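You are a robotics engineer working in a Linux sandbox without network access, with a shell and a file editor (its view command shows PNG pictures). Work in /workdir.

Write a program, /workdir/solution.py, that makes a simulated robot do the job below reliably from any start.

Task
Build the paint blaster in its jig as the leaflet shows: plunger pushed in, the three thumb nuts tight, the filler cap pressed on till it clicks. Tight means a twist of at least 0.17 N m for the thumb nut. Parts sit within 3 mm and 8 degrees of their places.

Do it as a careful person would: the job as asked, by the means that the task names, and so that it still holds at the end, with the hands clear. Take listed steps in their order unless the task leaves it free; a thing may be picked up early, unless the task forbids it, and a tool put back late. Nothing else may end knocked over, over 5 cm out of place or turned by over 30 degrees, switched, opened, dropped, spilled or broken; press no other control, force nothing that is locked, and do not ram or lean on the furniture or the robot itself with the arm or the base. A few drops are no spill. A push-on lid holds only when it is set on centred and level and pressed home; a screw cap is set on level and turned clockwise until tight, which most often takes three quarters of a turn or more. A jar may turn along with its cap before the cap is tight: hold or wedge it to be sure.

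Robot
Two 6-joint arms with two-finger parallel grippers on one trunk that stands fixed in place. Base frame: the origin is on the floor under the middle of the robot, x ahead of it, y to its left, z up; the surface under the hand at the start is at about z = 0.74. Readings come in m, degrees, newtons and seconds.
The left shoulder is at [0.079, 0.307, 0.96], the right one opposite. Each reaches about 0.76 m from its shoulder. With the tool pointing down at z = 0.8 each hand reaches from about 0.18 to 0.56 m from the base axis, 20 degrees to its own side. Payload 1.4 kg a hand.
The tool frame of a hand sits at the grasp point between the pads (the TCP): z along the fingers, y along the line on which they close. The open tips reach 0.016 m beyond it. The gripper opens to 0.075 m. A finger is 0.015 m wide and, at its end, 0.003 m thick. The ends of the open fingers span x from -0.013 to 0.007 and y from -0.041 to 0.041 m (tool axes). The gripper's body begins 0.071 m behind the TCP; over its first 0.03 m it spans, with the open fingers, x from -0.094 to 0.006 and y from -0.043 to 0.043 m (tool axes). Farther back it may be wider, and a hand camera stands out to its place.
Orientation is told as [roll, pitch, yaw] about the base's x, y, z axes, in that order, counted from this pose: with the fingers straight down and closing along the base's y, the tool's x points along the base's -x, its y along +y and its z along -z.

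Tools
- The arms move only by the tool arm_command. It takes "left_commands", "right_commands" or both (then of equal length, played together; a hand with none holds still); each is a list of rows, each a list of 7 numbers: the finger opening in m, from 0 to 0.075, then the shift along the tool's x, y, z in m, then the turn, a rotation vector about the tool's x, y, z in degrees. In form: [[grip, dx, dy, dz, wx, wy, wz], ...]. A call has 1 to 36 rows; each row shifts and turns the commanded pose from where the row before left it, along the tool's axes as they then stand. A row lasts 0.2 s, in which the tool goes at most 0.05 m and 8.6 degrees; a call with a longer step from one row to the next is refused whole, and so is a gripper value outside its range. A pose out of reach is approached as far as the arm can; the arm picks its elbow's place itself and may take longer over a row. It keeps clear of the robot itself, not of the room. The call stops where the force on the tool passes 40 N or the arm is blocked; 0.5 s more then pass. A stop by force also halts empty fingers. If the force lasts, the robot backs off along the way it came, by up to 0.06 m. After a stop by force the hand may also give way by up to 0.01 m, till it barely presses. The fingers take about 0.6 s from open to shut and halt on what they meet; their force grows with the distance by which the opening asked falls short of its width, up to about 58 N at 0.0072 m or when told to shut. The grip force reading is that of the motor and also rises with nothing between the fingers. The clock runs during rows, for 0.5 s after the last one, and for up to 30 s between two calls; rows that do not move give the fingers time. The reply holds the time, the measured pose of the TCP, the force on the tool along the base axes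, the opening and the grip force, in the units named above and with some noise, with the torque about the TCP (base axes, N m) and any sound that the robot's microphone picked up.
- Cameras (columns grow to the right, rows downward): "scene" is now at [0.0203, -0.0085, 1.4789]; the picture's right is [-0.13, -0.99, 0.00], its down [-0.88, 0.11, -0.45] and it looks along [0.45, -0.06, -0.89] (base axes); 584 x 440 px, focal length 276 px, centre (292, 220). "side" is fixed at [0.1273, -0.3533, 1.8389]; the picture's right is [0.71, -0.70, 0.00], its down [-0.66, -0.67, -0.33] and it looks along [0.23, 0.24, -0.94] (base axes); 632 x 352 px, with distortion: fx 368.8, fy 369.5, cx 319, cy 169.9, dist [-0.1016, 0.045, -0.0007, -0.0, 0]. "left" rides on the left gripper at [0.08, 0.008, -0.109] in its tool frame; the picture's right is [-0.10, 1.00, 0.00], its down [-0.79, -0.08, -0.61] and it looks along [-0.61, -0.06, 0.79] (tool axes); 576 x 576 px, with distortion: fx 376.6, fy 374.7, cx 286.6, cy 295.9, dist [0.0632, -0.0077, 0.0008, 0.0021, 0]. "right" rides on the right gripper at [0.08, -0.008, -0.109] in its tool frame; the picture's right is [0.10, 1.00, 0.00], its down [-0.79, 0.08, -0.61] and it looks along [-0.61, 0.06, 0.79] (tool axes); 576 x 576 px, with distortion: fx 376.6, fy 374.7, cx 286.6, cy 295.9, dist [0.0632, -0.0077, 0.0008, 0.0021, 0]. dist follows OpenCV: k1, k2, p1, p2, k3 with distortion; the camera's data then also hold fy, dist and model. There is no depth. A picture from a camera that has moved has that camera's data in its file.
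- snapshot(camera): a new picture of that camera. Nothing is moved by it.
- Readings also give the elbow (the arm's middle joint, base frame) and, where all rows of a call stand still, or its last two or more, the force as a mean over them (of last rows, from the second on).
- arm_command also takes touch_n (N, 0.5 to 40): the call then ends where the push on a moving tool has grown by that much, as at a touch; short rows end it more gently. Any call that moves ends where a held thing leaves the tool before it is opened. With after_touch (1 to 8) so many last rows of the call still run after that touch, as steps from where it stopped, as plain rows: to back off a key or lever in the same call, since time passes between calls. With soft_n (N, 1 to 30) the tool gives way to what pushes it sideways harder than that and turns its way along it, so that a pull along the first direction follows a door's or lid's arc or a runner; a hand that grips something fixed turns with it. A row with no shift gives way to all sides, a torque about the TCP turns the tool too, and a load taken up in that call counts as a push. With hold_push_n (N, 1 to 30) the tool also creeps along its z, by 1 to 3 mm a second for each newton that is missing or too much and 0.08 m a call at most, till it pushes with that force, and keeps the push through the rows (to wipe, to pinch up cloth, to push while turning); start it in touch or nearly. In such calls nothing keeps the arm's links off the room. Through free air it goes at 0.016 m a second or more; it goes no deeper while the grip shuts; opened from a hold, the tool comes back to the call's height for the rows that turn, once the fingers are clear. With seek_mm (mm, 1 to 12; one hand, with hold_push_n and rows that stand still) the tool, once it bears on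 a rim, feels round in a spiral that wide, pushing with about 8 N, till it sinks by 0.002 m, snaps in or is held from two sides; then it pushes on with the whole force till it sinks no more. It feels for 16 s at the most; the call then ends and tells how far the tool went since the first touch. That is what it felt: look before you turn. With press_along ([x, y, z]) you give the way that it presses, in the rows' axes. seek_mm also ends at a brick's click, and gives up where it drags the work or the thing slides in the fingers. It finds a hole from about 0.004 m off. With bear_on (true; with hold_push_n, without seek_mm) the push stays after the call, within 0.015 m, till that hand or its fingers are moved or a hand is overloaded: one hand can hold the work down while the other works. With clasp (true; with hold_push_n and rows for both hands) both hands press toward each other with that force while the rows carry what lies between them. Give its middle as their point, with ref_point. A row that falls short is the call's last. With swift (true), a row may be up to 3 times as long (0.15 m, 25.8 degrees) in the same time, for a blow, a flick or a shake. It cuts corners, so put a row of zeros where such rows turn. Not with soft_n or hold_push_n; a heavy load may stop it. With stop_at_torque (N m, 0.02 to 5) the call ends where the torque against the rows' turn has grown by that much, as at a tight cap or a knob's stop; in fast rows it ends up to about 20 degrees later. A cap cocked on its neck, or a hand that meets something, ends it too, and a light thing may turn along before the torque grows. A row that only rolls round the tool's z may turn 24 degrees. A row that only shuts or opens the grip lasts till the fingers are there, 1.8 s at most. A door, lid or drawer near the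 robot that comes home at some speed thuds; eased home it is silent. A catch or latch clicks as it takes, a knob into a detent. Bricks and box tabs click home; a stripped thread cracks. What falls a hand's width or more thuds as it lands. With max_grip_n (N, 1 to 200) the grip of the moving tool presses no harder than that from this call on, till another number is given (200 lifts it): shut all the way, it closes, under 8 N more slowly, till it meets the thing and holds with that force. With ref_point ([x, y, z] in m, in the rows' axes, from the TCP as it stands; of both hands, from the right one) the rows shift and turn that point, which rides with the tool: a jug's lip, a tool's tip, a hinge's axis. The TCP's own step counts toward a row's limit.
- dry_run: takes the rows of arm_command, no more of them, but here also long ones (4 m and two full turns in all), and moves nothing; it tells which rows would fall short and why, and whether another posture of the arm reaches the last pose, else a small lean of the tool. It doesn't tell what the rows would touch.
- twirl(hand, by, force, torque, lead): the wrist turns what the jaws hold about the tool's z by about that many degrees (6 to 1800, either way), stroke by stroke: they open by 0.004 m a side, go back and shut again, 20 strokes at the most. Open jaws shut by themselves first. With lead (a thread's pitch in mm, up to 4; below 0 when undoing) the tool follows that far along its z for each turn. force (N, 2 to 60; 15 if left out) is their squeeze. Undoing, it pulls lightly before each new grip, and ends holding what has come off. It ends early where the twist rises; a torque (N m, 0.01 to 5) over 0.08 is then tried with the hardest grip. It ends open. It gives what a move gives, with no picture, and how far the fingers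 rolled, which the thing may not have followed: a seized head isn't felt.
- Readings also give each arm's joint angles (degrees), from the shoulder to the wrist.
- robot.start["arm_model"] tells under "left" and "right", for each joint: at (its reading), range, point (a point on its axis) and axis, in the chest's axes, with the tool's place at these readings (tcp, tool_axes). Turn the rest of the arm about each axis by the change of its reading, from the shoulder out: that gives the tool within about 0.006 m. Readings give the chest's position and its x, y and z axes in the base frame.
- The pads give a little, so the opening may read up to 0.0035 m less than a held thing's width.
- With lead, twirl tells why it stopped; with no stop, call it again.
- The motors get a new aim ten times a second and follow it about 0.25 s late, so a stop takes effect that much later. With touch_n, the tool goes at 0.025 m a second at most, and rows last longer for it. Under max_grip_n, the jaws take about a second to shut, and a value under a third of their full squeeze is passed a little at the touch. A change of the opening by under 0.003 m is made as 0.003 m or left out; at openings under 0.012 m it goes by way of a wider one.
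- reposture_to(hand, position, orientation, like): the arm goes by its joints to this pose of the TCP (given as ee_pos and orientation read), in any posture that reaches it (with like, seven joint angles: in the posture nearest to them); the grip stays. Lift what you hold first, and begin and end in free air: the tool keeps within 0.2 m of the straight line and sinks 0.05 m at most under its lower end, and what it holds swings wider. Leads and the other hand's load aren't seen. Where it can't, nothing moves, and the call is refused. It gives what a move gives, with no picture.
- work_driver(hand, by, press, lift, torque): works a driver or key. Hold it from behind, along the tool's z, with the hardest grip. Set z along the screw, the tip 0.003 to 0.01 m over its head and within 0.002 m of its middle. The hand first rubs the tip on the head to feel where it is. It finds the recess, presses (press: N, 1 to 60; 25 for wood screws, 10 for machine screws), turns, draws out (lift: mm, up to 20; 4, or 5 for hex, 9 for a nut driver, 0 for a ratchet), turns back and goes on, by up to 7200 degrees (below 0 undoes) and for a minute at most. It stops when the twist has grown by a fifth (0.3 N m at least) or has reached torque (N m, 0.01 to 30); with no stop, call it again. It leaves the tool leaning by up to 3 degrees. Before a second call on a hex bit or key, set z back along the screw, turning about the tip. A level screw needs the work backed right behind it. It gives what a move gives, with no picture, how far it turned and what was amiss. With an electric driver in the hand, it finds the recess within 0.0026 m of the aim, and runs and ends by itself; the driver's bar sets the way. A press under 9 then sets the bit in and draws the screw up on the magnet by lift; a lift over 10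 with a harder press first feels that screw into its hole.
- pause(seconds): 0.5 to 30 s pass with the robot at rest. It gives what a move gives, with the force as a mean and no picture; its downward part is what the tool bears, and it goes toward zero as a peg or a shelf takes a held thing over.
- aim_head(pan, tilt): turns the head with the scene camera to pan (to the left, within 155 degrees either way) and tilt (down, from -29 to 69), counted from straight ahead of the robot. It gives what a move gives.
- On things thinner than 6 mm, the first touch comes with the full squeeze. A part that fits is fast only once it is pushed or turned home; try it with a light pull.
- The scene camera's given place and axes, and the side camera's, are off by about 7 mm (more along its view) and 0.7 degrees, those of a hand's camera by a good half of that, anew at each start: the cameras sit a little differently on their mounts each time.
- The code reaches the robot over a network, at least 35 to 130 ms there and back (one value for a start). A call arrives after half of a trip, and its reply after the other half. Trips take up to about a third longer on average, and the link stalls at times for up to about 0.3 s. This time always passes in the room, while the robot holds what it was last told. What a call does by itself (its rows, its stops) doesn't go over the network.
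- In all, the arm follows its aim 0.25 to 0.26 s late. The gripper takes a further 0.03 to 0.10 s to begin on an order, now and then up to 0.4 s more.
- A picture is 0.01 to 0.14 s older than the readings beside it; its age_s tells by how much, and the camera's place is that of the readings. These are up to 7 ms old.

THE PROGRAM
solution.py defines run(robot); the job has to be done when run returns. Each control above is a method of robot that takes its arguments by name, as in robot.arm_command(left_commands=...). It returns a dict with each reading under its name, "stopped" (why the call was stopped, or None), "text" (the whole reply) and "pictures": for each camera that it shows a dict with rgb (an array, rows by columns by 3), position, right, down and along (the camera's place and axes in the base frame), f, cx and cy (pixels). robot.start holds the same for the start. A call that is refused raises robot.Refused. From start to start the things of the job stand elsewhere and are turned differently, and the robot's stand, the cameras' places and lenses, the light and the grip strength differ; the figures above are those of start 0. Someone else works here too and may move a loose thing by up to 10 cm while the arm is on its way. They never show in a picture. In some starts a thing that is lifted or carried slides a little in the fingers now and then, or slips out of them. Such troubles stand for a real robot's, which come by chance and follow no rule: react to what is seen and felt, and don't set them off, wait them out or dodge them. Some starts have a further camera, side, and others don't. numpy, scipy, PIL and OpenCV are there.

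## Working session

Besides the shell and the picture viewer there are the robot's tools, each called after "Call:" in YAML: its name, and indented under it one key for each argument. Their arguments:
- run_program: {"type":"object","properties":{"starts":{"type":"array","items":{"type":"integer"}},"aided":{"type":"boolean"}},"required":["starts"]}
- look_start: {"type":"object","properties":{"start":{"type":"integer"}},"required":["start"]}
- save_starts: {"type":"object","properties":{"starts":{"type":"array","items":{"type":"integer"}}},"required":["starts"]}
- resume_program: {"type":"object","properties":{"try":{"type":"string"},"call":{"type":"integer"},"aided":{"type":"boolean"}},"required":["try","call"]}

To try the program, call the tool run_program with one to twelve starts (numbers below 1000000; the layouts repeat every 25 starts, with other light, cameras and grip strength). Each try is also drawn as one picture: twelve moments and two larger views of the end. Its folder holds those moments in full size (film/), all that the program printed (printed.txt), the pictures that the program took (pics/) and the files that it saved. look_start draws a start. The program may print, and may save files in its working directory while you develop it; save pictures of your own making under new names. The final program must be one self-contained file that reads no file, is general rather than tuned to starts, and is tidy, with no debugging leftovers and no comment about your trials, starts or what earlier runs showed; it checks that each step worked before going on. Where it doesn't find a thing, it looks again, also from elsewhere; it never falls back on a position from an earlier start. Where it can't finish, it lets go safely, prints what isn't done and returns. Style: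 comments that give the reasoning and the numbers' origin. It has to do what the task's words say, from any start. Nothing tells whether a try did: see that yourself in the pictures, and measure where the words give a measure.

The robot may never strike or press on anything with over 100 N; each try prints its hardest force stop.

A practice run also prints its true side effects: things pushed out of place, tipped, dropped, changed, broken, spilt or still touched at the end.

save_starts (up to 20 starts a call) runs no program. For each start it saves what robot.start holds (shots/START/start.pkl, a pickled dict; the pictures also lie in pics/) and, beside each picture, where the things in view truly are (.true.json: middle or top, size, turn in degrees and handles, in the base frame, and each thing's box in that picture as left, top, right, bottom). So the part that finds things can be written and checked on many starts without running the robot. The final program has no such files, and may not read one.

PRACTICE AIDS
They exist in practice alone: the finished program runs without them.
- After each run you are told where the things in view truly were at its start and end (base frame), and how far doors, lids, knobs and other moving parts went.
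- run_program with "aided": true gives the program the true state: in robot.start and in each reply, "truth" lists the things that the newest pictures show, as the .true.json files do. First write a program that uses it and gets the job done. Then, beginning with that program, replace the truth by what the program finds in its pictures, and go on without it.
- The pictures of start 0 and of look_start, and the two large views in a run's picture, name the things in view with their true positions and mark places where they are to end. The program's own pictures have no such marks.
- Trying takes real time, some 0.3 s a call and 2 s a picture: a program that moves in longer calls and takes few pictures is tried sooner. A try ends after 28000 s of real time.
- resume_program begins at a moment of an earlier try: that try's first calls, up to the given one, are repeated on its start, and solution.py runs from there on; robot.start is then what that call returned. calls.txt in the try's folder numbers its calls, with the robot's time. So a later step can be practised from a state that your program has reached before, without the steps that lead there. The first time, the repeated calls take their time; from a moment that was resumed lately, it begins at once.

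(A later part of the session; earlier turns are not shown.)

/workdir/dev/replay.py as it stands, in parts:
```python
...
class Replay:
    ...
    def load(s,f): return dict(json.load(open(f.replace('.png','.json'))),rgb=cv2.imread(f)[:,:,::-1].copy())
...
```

Call:
run_program:
  starts: [145,146,147,148,149,185,188,193]
  aided: true

```text
start 145: the program ran to its end; ended at 1745 s after 734 calls; force stops 0; side effects: none; picture: runs/030_start145/film.png
truly, at the start (base frame, m): pump cylinder middle [0.617, 0.121, 0.754], turned -92.0 degrees; blaster plunger middle [0.745, 0.394, 0.749], turned -147.0 degrees; valve block middle [0.535, -0.301, 0.753], turned -8.0 degrees; blaster barrel middle [0.447, -0.18, 0.748], turned 43.0 degrees; nozzle middle [0.338, -0.102, 0.749], turned 71.0 degrees; blaster trigger middle [0.644, -0.232, 0.746], turned 54.0 degrees; trigger spring middle [0.45, 0.584, 0.746], turned -128.0 degrees; air chamber middle [0.401, -0.337, 0.753], turned -99.0 degrees; blaster tank middle [0.551, 0.322, 0.761], turned -178.0 degrees; blaster cover middle [0.357, 0.456, 0.754], turned 172.0 degrees; filler cap middle [0.265, -0.243, 0.746], turned -20.0 degrees; thumb nut middle [0.381, -0.197, 0.745], turned 160.0 degrees; thumb nut middle [0.307, -0.356, 0.745], turned -13.0 degrees; thumb nut middle [0.503, -0.104, 0.745], turned 122.0 degrees; studded blaster shell middle [0.425, 0.116, 0.771], turned -90.0 degrees; plunger rest middle [0.55, 0.465, 0.745], turned -90.0 degrees
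truly, at the end (base frame, m): pump cylinder middle [0.451, 0.068, 0.765], turned -90.0 degrees; blaster plunger middle [0.451, 0.023, 0.765], turned -89.0 degrees; valve block middle [0.464, 0.129, 0.763], turned -90.0 degrees; blaster barrel middle [0.481, 0.073, 0.765], turned 90.0 degrees; nozzle middle [0.482, 0.007, 0.765], turned -89.0 degrees; blaster trigger middle [0.434, 0.162, 0.765], turned -91.0 degrees; trigger spring middle [0.46, 0.182, 0.765], turned -90.0 degrees; air chamber middle [0.398, 0.203, 0.764], turned -103.0 degrees; blaster tank middle [0.523, 0.12, 0.769], turned -91.0 degrees; blaster cover middle [0.425, 0.117, 0.779], turned -90.0 degrees; filler cap middle [0.528, 0.105, 0.788], turned -14.0 degrees; thumb nut middle [0.484, 0.203, 0.788], turned -138.0 degrees; thumb nut middle [0.463, 0.014, 0.788], turned -16.0 degrees; thumb nut middle [0.364, 0.211, 0.788], turned -103.0 degrees; plunger rest middle [0.55, 0.465, 0.745], turned -90.0 degrees
valve block: the valve block is not where it was; trying again
The blaster is built.
calls 734 cpu 168 MB 292

start 146: the program ran to its end; ended at 1459 s after 602 calls; force stops 0; side effects: none; picture: runs/030_start146/film.png
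truly, at the start (base frame, m): pump cylinder middle [0.563, -0.168, 0.754], turned 60.0 degrees; blaster plunger middle [0.367, 0.556, 0.749], turned -74.0 degrees; valve block middle [0.548, -0.345, 0.753], turned -22.0 degrees; blaster barrel middle [0.423, -0.313, 0.748], turned 91.0 degrees; nozzle middle [0.271, -0.355, 0.749], turned 108.0 degrees; blaster trigger middle [0.653, -0.135, 0.746], turned 35.0 degrees; trigger spring middle [0.623, 0.262, 0.746], turned 177.0 degrees; air chamber middle [0.297, -0.121, 0.753], turned 86.0 degrees; blaster tank middle [0.62, 0.141, 0.761], turned 26.0 degrees; blaster cover middle [0.353, 0.34, 0.754], turned -94.0 degrees; filler cap middle [0.514, -0.242, 0.746], turned 49.0 degrees; thumb nut middle [0.299, 0.009, 0.745], turned -35.0 degrees; thumb nut middle [0.592, -0.043, 0.745], turned 36.0 degrees; thumb nut middle [0.322, -0.21, 0.745], turned -129.0 degrees; studded blaster shell middle [0.425, 0.067, 0.771], turned -90.0 degrees; plunger rest middle [0.55, 0.415, 0.745], turned -90.0 degrees
truly, at the end (base frame, m): pump cylinder middle [0.452, 0.019, 0.765], turned -90.0 degrees; blaster plunger middle [0.452, -0.028, 0.765], turned -90.0 degrees; valve block middle [0.465, 0.079, 0.763], turned -90.0 degrees; blaster barrel middle [0.482, 0.023, 0.765], turned 90.0 degrees; nozzle middle [0.483, -0.043, 0.765], turned -90.0 degrees; blaster trigger middle [0.435, 0.112, 0.765], turned -89.0 degrees; trigger spring middle [0.461, 0.132, 0.765], turned -90.0 degrees; air chamber middle [0.4, 0.154, 0.764], turned 77.0 degrees; blaster tank middle [0.524, 0.071, 0.769], turned -90.0 degrees; blaster cover middle [0.426, 0.067, 0.779], turned -90.0 degrees; filler cap middle [0.529, 0.056, 0.788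], turned 66.0 degrees; thumb nut middle [0.485, 0.154, 0.788], turned -35.0 degrees; thumb nut middle [0.365, 0.162, 0.788], turned -94.0 degrees; thumb nut middle [0.465, -0.035, 0.788], turned -82.0 degrees; plunger rest middle [0.55, 0.415, 0.745], turned -90.0 degrees
The blaster is built.
calls 602 cpu 137 MB 256

start 147: the program ran to its end; ended at 1681 s after 726 calls; force stops 0; side effects: none; picture: runs/030_start147/film.png
truly, at the start (base frame, m): pump cylinder middle [0.764, -0.224, 0.754], turned 160.0 degrees; blaster plunger middle [0.726, 0.398, 0.749], turned -171.0 degrees; valve block middle [0.439, -0.317, 0.753], turned -164.0 degrees; blaster barrel middle [0.528, -0.135, 0.748], turned 78.0 degrees; nozzle middle [0.659, 0.013, 0.749], turned -87.0 degrees; blaster trigger middle [0.334, -0.063, 0.746], turned 68.0 degrees; trigger spring middle [0.539, 0.46, 0.746], turned -1.0 degrees; air chamber middle [0.645, -0.1, 0.753], turned 136.0 degrees; blaster tank middle [0.621, 0.316, 0.761], turned 84.0 degrees; blaster cover middle [0.398, 0.45, 0.754], turned -99.0 degrees; filler cap middle [0.449, -0.252, 0.746], turned -72.0 degrees; thumb nut middle [0.317, -0.195, 0.745], turned -61.0 degrees; thumb nut middle [0.554, -0.25, 0.745], turned -118.0 degrees; thumb nut middle [0.404, -0.134, 0.745], turned -52.0 degrees; studded blaster shell middle [0.475, 0.117, 0.771], turned -90.0 degrees
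truly, at the end (base frame, m): pump cylinder middle [0.502, 0.068, 0.765], turned -90.0 degrees; blaster plunger middle [0.502, 0.024, 0.765], turned -90.0 degrees; valve block middle [0.515, 0.129, 0.763], turned -90.0 degrees; blaster barrel middle [0.532, 0.074, 0.765], turned -90.0 degrees; nozzle middle [0.533, 0.007, 0.765], turned -89.0 degrees; blaster trigger middle [0.485, 0.163, 0.765], turned -93.0 degrees; air chamber middle [0.449, 0.204, 0.764], turned 77.0 degrees; blaster tank middle [0.574, 0.12, 0.769], turned -90.0 degrees; blaster cover middle [0.476, 0.117, 0.779], turned -90.0 degrees; filler cap middle [0.579, 0.105, 0.788], turned 54.0 degrees; thumb nut middle [0.515, 0.015, 0.788], turned 5.0 degrees; thumb nut middle [0.414, 0.211, 0.788], turned 80.0 degrees; thumb nut middle [0.534, 0.204, 0.788], turned 2.0 degrees
The blaster is built.
calls 726 cpu 154 MB 257

start 148: the program ran to its end; ended at 1573 s after 655 calls; force stops 0; side effects: none; picture: runs/030_start148/film.png
truly, at the start (base frame, m): pump cylinder middle [0.6, -0.208, 0.754], turned -121.0 degrees; blaster plunger middle [0.601, 0.18, 0.749], turned 81.0 degrees; valve block middle [0.594, -0.44, 0.753], turned 87.0 degrees; blaster barrel middle [0.35, -0.225, 0.748], turned -21.0 degrees; nozzle middle [0.55, -0.356, 0.749], turned 144.0 degrees; blaster trigger middle [0.26, -0.49, 0.746], turned -144.0 degrees; trigger spring middle [0.301, 0.093, 0.746], turned -13.0 degrees; air chamber middle [0.59, -0.134, 0.753], turned -75.0 degrees; blaster tank middle [0.692, 0.301, 0.761], turned -86.0 degrees; blaster cover middle [0.355, 0.294, 0.754], turned -139.0 degrees; filler cap middle [0.637, -0.357, 0.746], turned 83.0 degrees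; thumb nut middle [0.434, -0.468, 0.745], turned -7.0 degrees; thumb nut middle [0.257, -0.169, 0.745], turned 160.0 degrees; thumb nut middle [0.361, -0.417, 0.745], turned -45.0 degrees; studded blaster shell middle [0.425, -0.033, 0.771], turned -90.0 degrees; plunger rest middle [0.55, 0.315, 0.745], turned -90.0 degrees
truly, at the end (base frame, m): pump cylinder middle [0.45, -0.081, 0.765], turned -90.0 degrees; blaster plunger middle [0.45, -0.128, 0.765], turned -90.0 degrees; valve block middle [0.465, -0.021, 0.763], turned -90.0 degrees; nozzle middle [0.481, -0.143, 0.765], turned -90.0 degrees; blaster trigger middle [0.435, 0.013, 0.765], turned -92.0 degrees; air chamber middle [0.4, 0.054, 0.764], turned -104.0 degrees; blaster tank middle [0.523, -0.031, 0.769], turned -92.0 degrees; blaster cover middle [0.425, -0.033, 0.779], turned -90.0 degrees; filler cap middle [0.528, -0.046, 0.788], turned 163.0 degrees; thumb nut middle [0.463, -0.136, 0.788], turned 40.0 degrees; thumb nut middle [0.485, 0.053, 0.788], turned -94.0 degrees; thumb nut middle [0.365, 0.062, 0.788], turned -61.0 degrees; plunger rest middle [0.55, 0.315, 0.745], turned -90.0 degrees
plunger: the fingers came down on the plunger; trying again
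The blaster is built.
calls 655 cpu 143 MB 256

start 149: the program ran to its end; ended at 1448 s after 603 calls; force stops 0; side effects: none; picture: runs/030_start149/film.png
truly, at the start (base frame, m): pump cylinder middle [0.412, -0.27, 0.754], turned 15.0 degrees; blaster plunger middle [0.656, 0.322, 0.749], turned 62.0 degrees; valve block middle [0.466, -0.367, 0.753], turned 152.0 degrees; blaster barrel middle [0.291, -0.42, 0.748], turned -151.0 degrees; nozzle middle [0.298, -0.341, 0.749], turned 173.0 degrees; blaster trigger middle [0.284, 0.012, 0.746], turned 157.0 degrees; air chamber middle [0.342, -0.497, 0.753], turned -68.0 degrees; blaster tank middle [0.616, -0.053, 0.761], turned -41.0 degrees; blaster cover middle [0.351, 0.321, 0.754], turned -147.0 degrees; filler cap middle [0.361, -0.435, 0.746], turned -157.0 degrees; thumb nut middle [0.27, -0.128, 0.745], turned 59.0 degrees; thumb nut middle [0.534, -0.333, 0.745], turned 58.0 degrees; thumb nut middle [0.27, -0.293, 0.745], turned -26.0 degrees; studded blaster shell middle [0.425, -0.034, 0.771], turned -90.0 degrees; plunger rest middle [0.572, 0.287, 0.745], turned -87.0 degrees
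truly, at the end (base frame, m): pump cylinder middle [0.451, -0.082, 0.765], turned -90.0 degrees; blaster plunger middle [0.45, -0.128, 0.765], turned -91.0 degrees; valve block middle [0.465, -0.022, 0.763], turned -90.0 degrees; blaster barrel middle [0.481, -0.077, 0.765], turned -91.0 degrees; nozzle middle [0.481, -0.144, 0.765], turned -90.0 degrees; blaster trigger middle [0.435, 0.014, 0.765], turned -99.0 degrees; air chamber middle [0.4, 0.053, 0.764], turned -103.0 degrees; blaster tank middle [0.524, -0.03, 0.769], turned -91.0 degrees; blaster cover middle [0.425, -0.032, 0.779], turned -90.0 degrees; filler cap middle [0.528, -0.046, 0.788], turned -94.0 degrees; thumb nut middle [0.485, 0.053, 0.788], turned 152.0 degrees; thumb nut middle [0.365, 0.062, 0.788], turned 94.0 degrees; thumb nut middle [0.463, -0.136, 0.788], turned -23.0 degrees
tank: the fingers missed the tank; trying again
tank: stopped in row 2 (right hand): the held thing left the tool; the commanded pose is now the measured one; trying again
The blaster is built.
calls 603 cpu 146 MB 256

start 185: the program ran to its end; ended at 1661 s after 704 calls; force stops 0; side effects: none; picture: runs/030_start185/film.png
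truly, at the start (base frame, m): pump cylinder middle [0.359, -0.241, 0.754], turned 5.0 degrees; blaster plunger middle [0.63, 0.321, 0.749], turned -54.0 degrees; valve block middle [0.479, -0.32, 0.753], turned 117.0 degrees; blaster barrel middle [0.265, -0.211, 0.748], turned -44.0 degrees; nozzle middle [0.268, -0.311, 0.749], turned -77.0 degrees; blaster trigger middle [0.477, -0.151, 0.746], turned 85.0 degrees; trigger spring middle [0.525, 0.269, 0.746], turned -58.0 degrees; air chamber middle [0.597, -0.088, 0.753], turned -178.0 degrees; blaster tank middle [0.243, 0.176, 0.761], turned -101.0 degrees; blaster cover middle [0.278, 0.37, 0.754], turned -88.0 degrees; filler cap middle [0.56, -0.193, 0.746], turned -83.0 degrees; thumb nut middle [0.571, 0.038, 0.745], turned 138.0 degrees; thumb nut middle [0.222, -0.018, 0.745], turned 160.0 degrees; thumb nut middle [0.282, -0.402, 0.745], turned 129.0 degrees; studded blaster shell middle [0.375, 0.066, 0.771], turned -90.0 degrees; plunger rest middle [0.5, 0.415, 0.745], turned -90.0 degrees
truly, at the end (base frame, m): pump cylinder middle [0.401, 0.017, 0.765], turned -90.0 degrees; blaster plunger middle [0.4, -0.027, 0.765], turned -90.0 degrees; valve block middle [0.415, 0.078, 0.763], turned -91.0 degrees; blaster barrel middle [0.431, 0.022, 0.765], turned 90.0 degrees; nozzle middle [0.431, -0.044, 0.765], turned -91.0 degrees; blaster trigger middle [0.385, 0.113, 0.765], turned -98.0 degrees; air chamber middle [0.35, 0.153, 0.764], turned -103.0 degrees; blaster tank middle [0.473, 0.069, 0.769], turned -91.0 degrees; blaster cover middle [0.375, 0.067, 0.779], turned -90.0 degrees; filler cap middle [0.478, 0.054, 0.788], turned -28.0 degrees; thumb nut middle [0.435, 0.152, 0.788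], turned 147.0 degrees; thumb nut middle [0.315, 0.161, 0.788], turned 45.0 degrees; thumb nut middle [0.413, -0.037, 0.788], turned 135.0 degrees; plunger rest middle [0.5, 0.415, 0.745], turned -90.0 degrees
plunger: the plunger does not go in; trying again
cover: the cover does not go down in its place; trying again
The blaster is built.
calls 704 cpu 168 MB 255

start 188: the program ran to its end; ended at 1507 s after 600 calls; force stops 0; side effects: none; picture: runs/030_start188/film.png
truly, at the start (base frame, m): pump cylinder middle [0.403, -0.362, 0.754], turned 110.0 degrees; blaster plunger middle [0.561, 0.262, 0.749], turned -85.0 degrees; valve block middle [0.578, -0.181, 0.753], turned 136.0 degrees; blaster barrel middle [0.226, -0.29, 0.748], turned -133.0 degrees; nozzle middle [0.485, -0.207, 0.749], turned -100.0 degrees; blaster trigger middle [0.294, -0.26, 0.746], turned 180.0 degrees; air chamber middle [0.253, -0.021, 0.753], turned -119.0 degrees; blaster tank middle [0.571, 0.131, 0.761], turned 155.0 degrees; blaster cover middle [0.288, 0.412, 0.754], turned -115.0 degrees; filler cap middle [0.386, -0.159, 0.746], turned -28.0 degrees; thumb nut middle [0.571, 0.027, 0.745], turned -149.0 degrees; thumb nut middle [0.398, -0.239, 0.745], turned -64.0 degrees; thumb nut middle [0.267, -0.158, 0.745], turned -144.0 degrees; studded blaster shell middle [0.375, 0.066, 0.771], turned -90.0 degrees
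truly, at the end (base frame, m): pump cylinder middle [0.4, 0.018, 0.765], turned -90.0 degrees; blaster plunger middle [0.4, -0.026, 0.765], turned -90.0 degrees; valve block middle [0.415, 0.079, 0.763], turned -90.0 degrees; blaster barrel middle [0.431, 0.023, 0.765], turned -90.0 degrees; nozzle middle [0.431, -0.043, 0.765], turned -90.0 degrees; blaster trigger middle [0.384, 0.113, 0.765], turned -93.0 degrees; air chamber middle [0.349, 0.153, 0.764], turned -103.0 degrees; blaster tank middle [0.473, 0.07, 0.769], turned -90.0 degrees; blaster cover middle [0.374, 0.067, 0.779], turned -90.0 degrees; filler cap middle [0.478, 0.055, 0.788], turned -61.0 degrees; thumb nut middle [0.314, 0.161, 0.788], turned 43.0 degrees; thumb nut middle [0.414, -0.036, 0.788], turned -2.0 degrees; thumb nut middle [0.434, 0.153, 0.788], turned -164.0 degrees; plunger rest middle [0.5, 0.415, 0.745], turned -90.0 degrees
valve block: stopped in row 5 (right hand): the held thing left the tool; the commanded pose is now the measured one; trying again
The blaster is built.
calls 600 cpu 135 MB 249

start 193: the program ran to its end; ended at 1318 s after 535 calls; force stops 0; side effects: none; picture: runs/030_start193/film.png
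truly, at the start (base frame, m): pump cylinder middle [0.545, -0.321, 0.754], turned 1.0 degrees; blaster plunger middle [0.55, 0.383, 0.749], turned 103.0 degrees; valve block middle [0.424, -0.244, 0.753], turned -103.0 degrees; blaster barrel middle [0.672, -0.43, 0.748], turned -25.0 degrees; nozzle middle [0.468, -0.401, 0.749], turned 3.0 degrees; blaster trigger middle [0.523, -0.484, 0.746], turned -125.0 degrees; trigger spring middle [0.651, 0.172, 0.746], turned -140.0 degrees; air chamber middle [0.439, -0.33, 0.753], turned 77.0 degrees; blaster tank middle [0.664, -0.004, 0.761], turned -93.0 degrees; blaster cover middle [0.414, 0.252, 0.754], turned 88.0 degrees; filler cap middle [0.357, -0.246, 0.746], turned -68.0 degrees; thumb nut middle [0.335, -0.046, 0.745], turned -49.0 degrees; thumb nut middle [0.519, -0.271, 0.745], turned 97.0 degrees; thumb nut middle [0.346, -0.353, 0.745], turned -116.0 degrees; studded blaster shell middle [0.475, -0.034, 0.771], turned -90.0 degrees
truly, at the end (base frame, m): pump cylinder middle [0.501, -0.082, 0.765], turned -90.0 degrees; blaster plunger middle [0.501, -0.129, 0.765], turned -91.0 degrees; valve block middle [0.515, -0.021, 0.763], turned -90.0 degrees; blaster barrel middle [0.531, -0.08, 0.767], turned 88.0 degrees; nozzle middle [0.532, -0.143, 0.765], turned -90.0 degrees; blaster trigger middle [0.485, 0.013, 0.765], turned -91.0 degrees; air chamber middle [0.45, 0.054, 0.764], turned 76.0 degrees; blaster tank middle [0.573, -0.031, 0.769], turned -92.0 degrees; blaster cover middle [0.475, -0.033, 0.779], turned -90.0 degrees; filler cap middle [0.578, -0.046, 0.788], turned -48.0 degrees; thumb nut middle [0.535, 0.053, 0.788], turned -115.0 degrees; thumb nut middle [0.513, -0.135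, 0.788], turned 140.0 degrees; thumb nut middle [0.415, 0.062, 0.788], turned -90.0 degrees
cover: the cover is not where it was; trying again
The blaster is built.
calls 535 cpu 143 MB 247
```

```bash
cd /workdir/dev; python fin.py 030; cat tr.py; cat fin.py
```

```text
030_start145 cylin@734(-1,0,0 y0 t0) plung@734(-1,0,0 y1 t15) block@734(-1,-1,0 y0 t0) barre@734(-1,0,0 y0 t0) nozzl@734(-2,0,0 y1 t0) trigg@734(-1,0,0 y-1 t1) sprin@734(0,0,0 y0 t0) chamb@734(0,-1,0 y0 t0) tank@734(-1,0,0 y-1 t0) cover@734(-1,0,0 y0 t0) cap@734(-2,0,-11 y76 t0)
030_start146 cylin@602(-1,2,0 y0 t0) plung@602(1,2,0 y0 t97) block@602(0,0,0 y0 t0) barre@602(0,0,0 y0 t0) nozzl@602(-1,2,0 y0 t0) trigg@602(0,1,0 y1 t1) sprin@602(1,1,0 y0 t0) chamb@602(0,1,0 y0 t0) tank@602(-1,1,0 y0 t0) cover@602(0,1,0 y0 t0) cap@602(-2,0,-11 y-24 t0)
030_start147 cylin@726(0,2,0 y0 t0) plung@726(-1,2,0 y0 t105) block@726(0,0,0 y0 t0) barre@726(-1,0,0 y0 t0) nozzl@726(-1,2,0 y1 t0) trigg@726(-1,1,0 y-3 t1) sprin@380(1,-1,0 y0 t0) chamb@726(0,0,0 y0 t0) tank@726(0,1,0 y0 t0) cover@726(0,1,0 y0 t0) cap@726(0,0,-11 y-36 t0)
030_start148 cylin@655(-1,0,0 y0 t0) plung@655(1,0,0 y0 t15) block@655(0,0,0 y0 t0) barre@655(0,0,0 y0 t0) nozzl@655(-1,0,0 y0 t0) trigg@655(-1,1,0 y-2 t1) sprin@431(0,1,0 y0 t0) chamb@655(0,1,0 y-1 t0) tank@655(1,0,0 y-2 t0) cover@655(0,0,0 y0 t0) cap@655(0,0,-11 y73 t0)
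030_start149 cylin@603(-1,0,0 y0 t0) plung@603(0,0,0 y-1 t15) block@603(0,0,0 y0 t0) barre@603(-1,0,0 y-1 t0) nozzl@603(-1,0,0 y0 t0) trigg@603(-3,1,0 y-9 t0) sprin@367(0,0,0 y0 t43) chamb@603(0,1,0 y0 t0) tank@603(-1,1,0 y-1 t0) cover@603(-2,0,0 y0 t0) cap@603(0,0,-11 y-4 t0)
030_start185 cylin@704(0,0,0 y0 t0) plung@704(-1,0,0 y0 t15) block@704(0,0,0 y-1 t0) barre@704(0,0,0 y0 t0) nozzl@704(-1,0,0 y-1 t0) trigg@704(-2,1,0 y-8 t0) sprin@400(1,-1,0 y1 t0) chamb@704(0,1,0 y0 t0) tank@704(0,0,0 y-1 t0) cover@704(-1,0,0 y0 t0) cap@704(0,0,-11 y62 t0)
030_start188 cylin@600(-1,0,0 y0 t0) plung@600(-2,0,0 y0 t105) block@600(-1,0,0 y0 t0) barre@600(-1,0,0 y0 t0) nozzl@600(-2,0,0 y0 t0) trigg@600(-2,0,0 y-3 t1) sprin@349(-1,-1,0 y0 t20) chamb@600(0,0,0 y0 t0) tank@600(-1,0,0 y0 t0) cover@600(-1,-1,0 y0 t0) cap@600(-2,0,-11 y29 t0)
030_start193 cylin@535(-1,0,0 y0 t0) plung@535(1,0,0 y-1 t15) block@535(-1,0,0 y0 t0) barre@535(2,0,2 y-2 t3) nozzl@535(-2,0,0 y0 t0) trigg@535(-2,1,0 y-1 t0) sprin@362(-1,1,0 y0 t0) chamb@535(-2,1,0 y-1 t0) tank@535(0,0,0 y-2 t0) cover@535(-1,0,0 y0 t0) cap@535(0,0,-11 y42 t0)
"""tr.py run from to regex: true poses in the blaster's frame at the snapshots"""
import sys,glob,pickle,re,numpy as np
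run=sorted(glob.glob(f'/workdir/runs/{sys.argv[1]}*'))[0]; a,b=int(sys.argv[2]),int(sys.argv[3]); S=None
L=pickle.load(open(run+'/log.pkl','rb')); S=[np.array(x['centre'])*1000 for l in L if l[0]=='call' for x in l[4].get('truth') or [] if 'shell' in x['name']][0]; prev=None
for l in L:
    if l[0]!='call' or not l[4].get('truth'): continue
    for x in l[4]['truth']:
        if 'shell' in x['name'] and S is None: S=np.array(x['centre'])*1000
    if a<=l[1]<=b and l[2]=='snapshot':
        o=[f"{x['name'].split()[-1]} ({S[1]+103.5-x['centre'][1]*1000:.1f} {x['centre'][0]*1000-S[0]-5:.1f} {x['centre'][2]*1000-748:.1f} y{x['yaw']+90:.0f} t{x['tilt']:.0f})" for x in l[4]['truth'] if re.search(sys.argv[4],x['name'])]
        if o and o!=prev: print(l[1],' '.join(o)); prev=o
"""fin.py run...: the last true pose of each part against its place (aided runs)"""
import sys,glob,pickle,re,numpy as np
PLACE={'pump cylinder':(152.1,20.5,17),'blaster plunger':(197.5,20.5,17),'valve block':(91.4,34.9,15),'blaster barrel':(147.3,51.5,17),'nozzle':(214.3,51.5,17),'blaster trigger':(58.7,4,17),'trigger spring':(37.9,30,17),'air chamber':(17,-31.2,16),'blaster tank':(100.4,93.3,21),'blaster cover':(103.5,-5.3,31),'filler cap':(116,98.5,51)}
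for r in sys.argv[1:]:
  for run in sorted(glob.glob(f'/workdir/runs/{r}*')):
    L=[l for l in pickle.load(open(run+'/log.pkl','rb')) if l[0]=='call' and l[4].get('truth')]
    S=[np.array(x['centre'])*1000 for l in L for x in l[4]['truth'] if 'shell' in x['name']]
    if not S: continue
    S=S[0]; last={}
    for l in L:
        for x in l[4]['truth']: last[x['name']]=l[1],x
    o=[]
    for n,p in PLACE.items():
        if n not in last: continue
        c,x=last[n]; d=np.array([S[1]+103.5-x['centre'][1]*1000,x['centre'][0]*1000-S[0]-5,x['centre'][2]*1000-748])-p
        if np.linalg.norm(d)<30: o.append(f"{n.split()[-1][:5]}@{c}({d[0]:.0f},{d[1]:.0f},{d[2]:.0f} y{(x['yaw']+90+13*('air' in n)+90)%180-90:.0f} t{x['tilt']:.0f})")
    print(run.split('/')[-1],' '.join(o).replace('-0,','0,').replace('-0 ','0 '))
```

```bash
cd /workdir/dev; for r in 149 185; do echo == $r; python tr.py 030_start$r 0 2000 "trigger" | grep -v spring | awk 'NR==1||$0!=p{print} {p=$0}' | tail -40; done
```

```text
== 149
3 trigger (57.5 -146.0 -2.0 y247 t0)
9 trigger (57.5 -146.0 -2.0 y247 t0)
18 trigger (57.5 -146.0 -2.0 y247 t0)
22 trigger (57.5 -146.0 -2.0 y247 t0)
30 trigger (57.5 -146.0 -2.0 y247 t0)
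34 trigger (57.5 -146.0 -2.0 y247 t0)
43 trigger (57.5 -146.0 -2.0 y247 t0)
133 trigger (57.5 -146.0 -2.0 y247 t0)
144 trigger (57.5 -146.0 -2.0 y247 t0)
176 trigger (57.5 -146.0 -2.0 y247 t0)
194 trigger (57.5 -146.0 -2.0 y247 t0)
254 trigger (57.5 -146.0 -2.0 y247 t0)
262 trigger (58.5 -145.0 29.0 y248 t0)
368 trigger (56.5 4.0 17.0 y-5 t1)
442 trigger (55.5 5.0 17.0 y-7 t1)
505 trigger (55.5 5.0 17.0 y-8 t1)
559 trigger (55.5 5.0 17.0 y-9 t0)
573 trigger (55.5 5.0 17.0 y-8 t0)
600 trigger (55.5 5.0 17.0 y-9 t0)
== 185
16 trigger (320.5 97.0 -2.0 y175 t0)
28 trigger (320.5 97.0 -2.0 y175 t0)
41 trigger (320.5 97.0 -2.0 y175 t0)
136 trigger (320.5 97.0 -2.0 y175 t0)
182 trigger (320.5 97.0 -2.0 y175 t0)
325 trigger (319.5 -70.0 -2.0 y191 t0)
332 trigger (316.5 -71.0 27.0 y189 t0)
366 trigger (56.5 4.0 17.0 y-5 t1)
377 trigger (56.5 5.0 17.0 y-5 t1)
393 trigger (56.5 4.0 17.0 y-5 t1)
401 trigger (56.5 4.0 17.0 y-5 t1)
487 trigger (55.5 5.0 17.0 y-7 t1)
520 trigger (55.5 5.0 17.0 y-6 t1)
587 trigger (56.5 5.0 17.0 y-7 t1)
674 trigger (56.5 5.0 17.0 y-8 t0)
```

```bash
cd /workdir/dev; W=200 ./P 030_start149 250 290; echo; W=200 ./P 030_start185 335 370
```

```text
252 RESULT spring 0.69 0.80 [-0.23  0.99  0.01  0.01  0.21  0.47] True
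252 PLAN trigger left 10 16.40 True
254 take trigger 22 0.76 [-0.7 -0.5 0 0.2 -0.1 -0.1]
256 take trigger 0 0.74 [-0.1 0.1 0.2 0.1 0 0]
257 touched 0.53
258 at [-0.1 -0.1 1.3 0.1 0 -0.1]
259 at [0.4 -0.8 0 0.1 0 0]
260 width 14.80 16.40
262 held 0.66 [-0.4 0 0.1 0 0 0.9] 0.66 [-0.5 0 0.1 0 -0.3 0.8] 14.80 True
264 held 0.59 [0 -0.1 -0.1 0 0 0] 0.59 [-0.1 0 -0.4 0 0.2 0] 14.80 True
266 held 0.66 [-0.2 -0.2 0.1 0 0 0.1] 0.66 [-0.2 -0.2 0.1 0 0 0.1] 14.80 True
266 off [-0.6 0 0.1 0 -0.1 -0.1]
267 down [-1.3 0.2 13.3 0 0.1 0] [-4.2  1.6 -0.3]
268 down [-0.1 0.1 6.1 0.1 0.1 0.1] [ 5.6 -4.3 -0.9]
269 down [-0.8 0.2 0.9 -0.1 0.1 0.1] [ 2.8 -1.2 -0.7]
270 push [-1 -0.7 -1 0 0.3 -0.1] [-5.   3.2  2.2]
274 RESULT trigger 0.75 0.84 [-1.14  0.13  0.02  0.86  0.13 -4.58] True
274 PLAN tank right 41 15.80 False
277 take tank 22 0.56 [2.7 3.1 0.1 0.3 -0.4 -0.4]
279 take tank 0 0.44 [-0.4 0.5 0.5 0.4 -0.5 0.1]
280 at [1.3 -0.4 -0.2 0.1 0.2 -0.3]
281 at [-0.1 1.1 1.4 0 -0.4 -0.1] [-0.3  0.4  0. ]
282 width 0.00 15.80
282 AGAIN tank the fingers missed the tank
289 FOUND [('tank', [613, -74, 761], (0.52), False), ('tank', [613, -74, 761], (0.52), False), ('tank', [614, -74, 761], (0.52), True), ('tank', [614, -74, 761], (0.52), False)] MISSING []
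289 PLAN tank right 35 15.80 False

336 held 0.63 [0.1 0.1 0.2 0 0 -0.2] 0.62 [0.4 0.1 0.6 0 -0.1 -0.2] 14.90 True
336 off [-1.4 0.9 -0.5 0.1 0 0.3]
337 down [-0.1 0.4 10.4 0 0.2 -0.3] [ 4.8 -1.3 -1.6]
338 down [-0.3 -0.3 2.1 -0.3 0.1 -0.1] [ 2.2 -1.1 -1.1]
339 push [-0.6 -0.1 -1.3 -0.2 0.1 -0.4] [-0.8  0.5  2.2]
343 RESULT trigger 0.62 0.82 [-1.29  0.3   0.04  1.28  0.59 -4.8 ] True
343 PLAN tank left 0 15.80 True
345 take tank 22 0.65 [-0.5 0.5 -0.9 -0.1 -0.4 0.1]
347 take tank 0 0.61 [-0.1 -0.1 -0.9 -0.2 -0.2 -0.1]
348 at [-0.2 -0.4 1.8 -0.4 -0.2 0.2]
349 at [0 -1.1 0.2 0.3 0 0.2]
350 at [-0.4 -1.7 1.6 0.3 0.3 0.1] [0.2 1.2 1. ]
351 width 14.40 15.80
353 held 0.60 [1.2 0.3 -0.6 0.1 0 2.1] 0.60 [0.6 0.3 -1.2 0.1 -0.3 2.1] 14.40 True
355 held 0.55 [-0.1 -0.2 -0.2 0.1 0 -0.2] 0.55 [-0.4 -0.3 -0.7 0.1 0.1 -0.2] 14.60 True
357 held 0.54 [-0.4 -0.2 -0.2 0.1 0 0.2] 0.54 [-0.9 -0.2 -0.7 0.1 -0.1 0.2] 14.60 True
357 off [-1.3 0.7 -0.3 0 0.1 -0.2]
358 down [-0.1 -1 4.3 0 0.1 -0.3] [-3.2  1.2 -0.7]
359 down [-0.4 -1.1 -2.3 -0.3 0 0.1] [ 0.6 -0.1 -1. ]
360 push [-1.3 -0.8 -2.8 -0.3 0 -0] [ 2.4 -0.6  2.8]
364 RESULT tank 0.49 0.94 [-2.04 -0.67 -0.34 -0.82 -5.6  -0.81] True
364 PLAN cover left 0 15 True
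366 take cover 22 0.60 [-1 -0.7 -0.1 0 -0.2 0.1]
368 take cover 0 0.60 [1 1.2 -0.8 0.3 -0.6 -0.2]
369 touched 0.70
370 at [1.1 -1.9 0.1 0.5 0.3 -0.1]
```

```bash
cd /workdir/dev; cat > trig.py <<'E'
"""trig.py prefix...: the trigger's true yaw from seating to the end, and what the program saw"""
import sys,glob,pickle,re,numpy as np
for r in sys.argv[1:]:
  for run in sorted(glob.glob(f'/workdir/runs/{r}*')):
    try: L=pickle.load(open(run+'/log.pkl','rb'))
    except Exception: continue
    S=[np.array(x['centre'])*1000 for l in L if l[0]=='call' for x in l[4].get('truth') or [] if 'shell' in x['name']]
    if not S: continue
    S=S[0]; o=[]; prev=None
    for l in L:
        if l[0]=='call' and l[4].get('truth'):
            for x in l[4]['truth']:
                if 'blaster trigger'==x['name']:
                    d=np.array([S[1]+103.5-x['centre'][1]*1000,x['centre'][0]*1000-S[0]-5,x['centre'][2]*1000-748])-(58.7,4,17)
                    if np.linalg.norm(d)<6:
                        y=x['yaw']+90
                        if y!=prev: o.append(f"{y:.0f}"); prev=y
        elif l[0]=='note' and l[2]=='say':
            s=l[3]
            if s.startswith('PLAN trigger') and s.endswith('True'): o.append('P('+' '.join(s.split()[2:5])+')')
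            if s.startswith('RESULT trigger'): o.append('seen'+re.findall(r'\[(.*)\]',s)[0].split()[-1])
            if s.startswith('PLAN') and s.endswith('True') and s.split()[1] in('tank','cover','thumb','filler'): o.append('|'+s.split()[1][:3])
    print(run.split('/')[-1],' '.join(o))
E
python trig.py 025 026 027 028 029 030
```

```text
025_start100 P(right 10 16.40) 0 seen-0.03 |tan -1 |cov |thu 0 -1 0 -1 0 -1 0 -1 0 -1 0 -1 0 -1 0 -1 |thu -2 -1 -2 -1 -2 |thu -1 -2 -1 -2 -1 -2 |fil
025_start101 P(right 0 16.40) -1 seen-0.29 |tan 0 |cov -1 |thu |thu -2 -3 -2 -3 -2 -3 -2 -3 -2 -3 -2 -3 -2 -3 |thu -2 -3 -2 -3 -4 -3 -4 |fil
025_start102 
025_start107 
025_start108 
025_start112 
025_start114 P(left 10 16.40) 0 seen0.13 |tan |cov |thu |thu |thu -1 |fil
025_start124 P(left 10 16.40) 0 -1 seen-0.61 |tan |cov |thu -2 -1 -2 |thu |thu -1 -2 -1 -2 |thu -1 |fil
026_start104 
026_start106 P(right 10 16.40) 0 -1 1 seen1.71 |tan |cov |thu 0 1 |thu 0 1 |thu 0 1 2 1 |fil
026_start109 P(right 0 16.40) 0 -1 seen-0.63 |tan |cov |thu -2 -1 -2 |thu -3 -2 -3 -2 -3 -2 -3 -2 -3 -2 -3 -2 -3 |thu -4 -5 -4 -5 -4 -5 |fil
026_start110 P(left 0 16.40) 0 seen0.03 |tan |cov |thu -1 |thu -2 -3 -2 -3 -2 |thu |thu -3 -2 -3 -2 -3 -2 -3 |fil -2
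026_start111 
026_start115 
026_start116 P(right 20 16.40) 0 seen0.18 |tan |cov |thu |thu 1 0 |thu 1 0 1 0 1 0 -1
026_start117 P(left 10 16.40) 0 -1 seen-0.29 |tan |cov |thu 0 -1 |thu -2 -1 -2 -1 -2 |thu -1 0 -1 |fil
027_start118 P(right 20 16.40) 0 -1 seen-0.54 |tan 0 |cov -1 |thu -2 -1 -2 -1 -2 |thu -1 -2 -1 -2 -3 -2 -3 -2 |thu -3 -2 -1 -2 |fil
027_start119 P(left 0 16.40) -1 seen-0.11 |tan |cov |cov |cov |thu -2 -1 -2 -1 -2 -1 -2 |thu -3 -2 -3 |thu -4 -3 -4 -3 -4 -3 -2 0 -1 0 -1 0 -1 0 -1 -2 -3 -5 -6
027_start120 P(left 0 16.40) 0 -1 seen0.11 |tan |cov |thu -2 -1 -2 |thu -3 -2 -3 -4 -3 -4 -3 -4 -3 |thu -4 -3 -4 -3 -4 -3 -4 -3 -4 |fil -3 -4
027_start121 P(left 20 16.40) 0 -1 seen-0.34 |tan |cov |thu -2 -3 -2 -3 -2 -3 -2 |thu -1 -2 -1 -2 |thu 0 -1 -2 -3 -2 -3 -2 -3 |fil -2 -3 -2
027_start122 P(left 0 16.40) 0 seen0.35 |tan |cov |thu -1 |thu 0 -1 -2 -3 -2 -3 -4 -5 -4 -5 -4 |thu -5 -4 -5 -4 -5 -4 |fil |fil |fil |fil |fil |fil |fil |fil |fil
027_start123 
027_start129 P(right 20 16.40) -1 0 -1 seen-0.19 |tan 0 |cov |thu -1 0 -1 0 -1 -2 -1 -2 |thu -1 0 |thu -1 0 1 0 1 |fil
027_start136 P(right 20 64) -1 seen-0.52 |tan |cov |thu -2 -3 -2 -3 |thu -4 -3 -4 |thu -5 -4 -5 -4 -5 |fil
028_start130 P(left -12 16.40) -1 1 -1 seen0.18 |tan |cov |thu -2 |thu -3 -4 -3 -4 -5 -4 -5 -4 -5 -4 |thu -5 -6 -5 -6 -5 -6 |fil
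028_start131 P(right 10 16.40) 0 2 seen1.92 |tan |cov |thu 1 2 1 0 1 0 1 0 -1 0 -1 0 -1 0 -1 |thu |thu -2 -1 -2 -1 -2 -1 |fil
028_start132 P(right 0 64) -1 seen-0.11 |tan |cov |thu -2 -1 -2 -1 -2 -1 -2 -1 |thu -2 -1 -2 |thu -3 -4 -3 -4 -3 |fil
028_start133 P(right 20 16.40) 0 2 seen2.32 |tan |cov |thu 1 0 -1 |thu -2 -3 -2 -3 -2 -3 |thu -2 |fil
028_start134 P(right 0 16.40) 0 1 2 seen2.16 |tan |cov 1 |thu 2 1 0 -1 0 |thu -1 0 -1 |thu -2 -1 -2 -1 -2 |fil -1 -2
028_start135 P(right 20 16.40) 0 2 seen2.49 |tan
028_start137 P(left 0 16.40) 0 -1 1 seen1.82 |tan 2 |cov 1 2 1 |thu 0 |thu -1 -2 -1 0 -1 0 -1 |thu 0 -1 -2 |fil -1
028_start138 
029_start139 P(left 10 16.40) -1 1 seen1.71 |tan |cov |thu |thu 0 1 |thu 0 1 0 1 0 1 0 1 0 1 0 1 0 1 |fil
029_start140 P(right 20 16.40) 0 P(right 10 16.40) -1 1 seen1.69 |tan |cov 2 |thu 1 0 -1 0 |thu -1 0 -1 0 -1 |thu 0 -1 0 |fil -1
029_start141 P(right 20 16.40) 0 2 seen2.01 |tan |cov |thu 1 0 -1 0 -1 |thu -2 -1 -2 -3 -4 -5 -6 -5 -6 |thu -5 -6 |fil
029_start142 P(left 10 16.40) 0 2 1 seen1.87 |tan |cov 2 |thu 1 0 1 0 -1 0 -1 0 |thu -1 0 -1 0 -1 0 |thu -1 -2 |fil
029_start143 
029_start160 P(left 0 16.40) 0 2 -10 seen-10.02 seen-9.86 seen-9.2 P(right 20 64) -11 P(right 10 64) -8 -3 -2 -1 0 seen0.33 |tan |cov |thu -1 0 -1 -2 -1 -2 |thu -1 -2 -3 -2 -3 -2 -3 -2 -3 -2 -3 |thu
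029_start163 P(right 20 16.40) 0 1 0 seen1.06 |tan |cov |cov |thu |thu |thu |thu |thu -1 0 |thu -1 -2 |thu |thu -1 0 -1 0 -1 -2 -1 |fil
029_start169 
030_start145 P(left 0 16.40) 0 1 seen2.06 |tan |cov |thu 2 1 0 1 |thu 0 1 0 1 0 |thu -1 0 -1 -2 |fil -1
030_start146 P(left 0 16.40) 0 2 seen2.42 |tan |cov |thu 1 2 1 2 0 |thu |thu 1 0 1 0 1 0 1 |fil
030_start147 P(left 0 16.40) -1 1 seen1.71 |tan |cov |thu 0 1 0 1 0 |thu -1 -2 -3 -2 |thu -3 -4 -3 -4 -3 -4 -3 -4 -3 |fil
030_start148 P(right 0 64) 0 2 seen2.76 |tan |cov |thu 3 1 |thu 0 -1 -2 -3 |thu -2 -3 -2 -3 -2 -3 -2 -3 -2 -1 -2 -1 -2 -1 -2 |fil
030_start149 P(left 10 16.40) 0 1 2 -5 seen-4.58 |tan |cov |thu -6 -5 -6 -5 -6 -7 |thu -6 -7 -8 |thu -9 -8 -9 -8 |fil -9
030_start185 P(left 0 16.40) 0 1 2 -5 seen-4.8 |tan |cov |cov |thu -6 -7 -6 -7 -6 |thu -7 -6 -7 |thu -8 -7 -8 -7 -8 -7 -8 -7 -8 |fil
030_start188 P(right 20 16.40) -1 1 seen1.86 |tan |cov |thu 0 1 0 1 0 1 0 |thu -1 0 -1 0 -1 -2 -1 |thu -2 -1 -2 -3 -4 -3 |fil
030_start193 P(right 20 16.40) 0 2 seen1.9 |tan |cov |cov 1 2 1 |thu 2 1 |thu 0 -1 |thu 0 -1 0 -1 |fil
```

```bash
cd /workdir/dev; cat calls.py; python calls.py 030_start149 268 274; python calls.py 030_start185 338 343;  ./R <<'E'
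import pickle,numpy as np
for run,a,b in (('030_start149',266,275),('030_start185',336,344)):
    L=pickle.load(open(f'/workdir/runs/{run}/log.pkl','rb'))
    for l in L:
        if l[0]=='call' and a<=l[1]<=b:
            print(l[1],l[2],[(x['name'].split()[-1],np.round(np.array(x['centre'])*1000,1).tolist(),x['yaw'],x['tilt']) for x in l[4].get('truth') or [] if 'trigger' in x['name'] or 'shell' in x['name']])
E
```

```text
"""calls.py run from to: readings"""
import pickle,sys,glob,numpy as np
run=sorted(glob.glob(f'/workdir/runs/{sys.argv[1]}*'))[0]; a,b=int(sys.argv[2]),int(sys.argv[3])
for l in pickle.load(open(run+'/log.pkl','rb')):
    if l[0]=='call' and a<=l[1]<=b and l[2]!='snapshot':
        r=l[4]; h='left' if 'left_commands' in l[3] else 'right'; rows=l[3].get(h+'_commands',[[0]])
        print(l[1],h[0],(np.array(r[h+'_ee_pos'])*1000).round(1),r[h+'_orientation'],'F',r[h+'_force'],'w %.1f asked %.1f'%(r[h+'_gripper_width']*1000,rows[-1][0]*1000),'grip',r[h+'_finger_force'],len(rows),{k:v for k,v in l[3].items() if 'comm' not in k} or '',r.get('heard') or '',(r['stopped'] or '')[:60])
268 l [441.8  11.6 786.9] [-0.2, -9.3, -0.1] F [5.6, -4.3, -0.9] w 14.8 asked 0.0 grip 21.1 8   
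269 l [442.   12.3 781.8] [-0.2, -9.1, -0.1] F [2.8, -1.2, -0.7] w 14.8 asked 0.0 grip 21.0 8   
270 l [441.1  12.3 779.9] [0.0, -9.2, 1.6] F [-5.0, 3.2, 2.2] w 14.8 asked 0.0 grip 20.7 11   
271 l [441.3  11.5 780.5] [-0.2, -9.3, 1.6] F [0.2, 0.6, -0.1] w 14.8 asked 0.0 grip 21.0 4   
272 l [440.6  12.8 780.2] [0.0, -9.2, 1.6] F [0.5, -0.3, 0.3] w 19.7 asked 19.8 grip 0.1 2   
273 l [440.2  13.2 825.9] [0.1, -9.2, 1.6] F [0.5, -1.5, 0.3] w 19.7 asked 19.8 grip 0.0 6   
338 l [392.5 105.2 778.8] [3.2, -2.8, -0.5] F [2.2, -1.1, -1.1] w 14.9 asked 0.0 grip 20.8 8   
339 l [393.  105.4 775.4] [3.1, -3.0, 1.3] F [-0.8, 0.5, 2.2] w 14.9 asked 0.0 grip 21.6 11   
340 l [393.  105.7 775.9] [3.2, -2.9, 1.3] F [-1.6, -0.1, 0.3] w 14.9 asked 0.0 grip 21.2 4   
341 l [392.3 107.3 776.7] [3.7, -2.7, 1.2] F [-1.5, -0.1, 0.2] w 19.9 asked 19.9 grip 0.1 2   
342 l [392.7 108.3 821.3] [3.7, -3.0, 1.2] F [-0.8, -0.1, -0.3] w 19.9 asked 19.9 grip 0.1 6   
266 snapshot [('trigger', [434.0, 12.0, 784.0], -91.0, 0), ('spring', [460.0, 31.0, 765.0], -90.0, 40), ('shell', [425.0, -34.0, 771.0], -90.0, 0)]
267 arm_command [('trigger', [434.0, 12.0, 778.0], -90.0, 0), ('spring', [460.0, 31.0, 765.0], -90.0, 41), ('shell', [424.0, -34.0, 771.0], -90.0, 0)]
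268 arm_command [('trigger', [434.0, 11.0, 771.0], -90.0, 0), ('spring', [460.0, 31.0, 765.0], -90.0, 41), ('shell', [424.0, -34.0, 771.0], -90.0, 0)]
269 arm_command [('trigger', [434.0, 11.0, 766.0], -90.0, 0), ('spring', [460.0, 31.0, 765.0], -90.0, 41), ('shell', [424.0, -34.0, 771.0], -90.0, 0)]
270 arm_command [('trigger', [434.0, 11.0, 765.0], -89.0, 0), ('spring', [460.0, 31.0, 765.0], -90.0, 41), ('shell', [424.0, -34.0, 771.0], -90.0, 0)]
271 arm_command [('trigger', [434.0, 11.0, 765.0], -89.0, 0), ('spring', [460.0, 31.0, 765.0], -90.0, 41), ('shell', [424.0, -34.0, 771.0], -90.0, 0)]
272 arm_command [('trigger', [434.0, 11.0, 765.0], -88.0, 1), ('spring', [460.0, 31.0, 765.0], -90.0, 41), ('shell', [424.0, -34.0, 771.0], -90.0, 0)]
273 arm_command [('trigger', [434.0, 13.0, 765.0], -95.0, 1), ('spring', [460.0, 31.0, 765.0], -90.0, 41), ('shell', [424.0, -34.0, 771.0], -90.0, 0)]
274 snapshot [('trigger', [434.0, 13.0, 765.0], -95.0, 1), ('spring', [460.0, 31.0, 765.0], -90.0, 41), ('shell', [424.0, -34.0, 771.0], -90.0, 0)]
275 arm_command [('trigger', [434.0, 13.0, 765.0], -95.0, 1), ('spring', [460.0, 31.0, 765.0], -90.0, 41)]
336 snapshot [('trigger', [385.0, 113.0, 784.0], -90.0, 1), ('spring', [410.0, 131.0, 765.0], -89.0, 0), ('shell', [375.0, 66.0, 771.0], -90.0, 0)]
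337 arm_command [('trigger', [384.0, 111.0, 776.0], -91.0, 1), ('spring', [409.0, 131.0, 765.0], -89.0, 0), ('shell', [375.0, 66.0, 771.0], -90.0, 0)]
338 arm_command [('trigger', [384.0, 111.0, 768.0], -90.0, 1), ('spring', [409.0, 131.0, 765.0], -89.0, 0), ('shell', [375.0, 66.0, 771.0], -90.0, 0)]
339 arm_command [('trigger', [384.0, 111.0, 765.0], -89.0, 1), ('spring', [410.0, 131.0, 765.0], -89.0, 0), ('shell', [375.0, 66.0, 771.0], -90.0, 0)]
340 arm_command [('trigger', [384.0, 111.0, 765.0], -89.0, 1), ('spring', [410.0, 131.0, 765.0], -89.0, 0), ('shell', [375.0, 66.0, 771.0], -90.0, 0)]
341 arm_command [('trigger', [384.0, 111.0, 765.0], -88.0, 1), ('spring', [409.0, 131.0, 765.0], -89.0, 0), ('shell', [375.0, 66.0, 771.0], -90.0, 0)]
342 arm_command [('trigger', [384.0, 113.0, 765.0], -95.0, 1), ('spring', [409.0, 131.0, 765.0], -89.0, 0), ('shell', [375.0, 66.0, 771.0], -90.0, 0)]
343 snapshot [('trigger', [384.0, 113.0, 765.0], -95.0, 1), ('spring', [409.0, 131.0, 765.0], -89.0, 0), ('shell', [375.0, 66.0, 771.0], -90.0, 0)]
344 arm_command [('trigger', [384.0, 113.0, 765.0], -95.0, 1), ('spring', [409.0, 131.0, 765.0], -89.0, 0), ('shell', [375.0, 66.0, 771.0], -90.0, 0)]
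```

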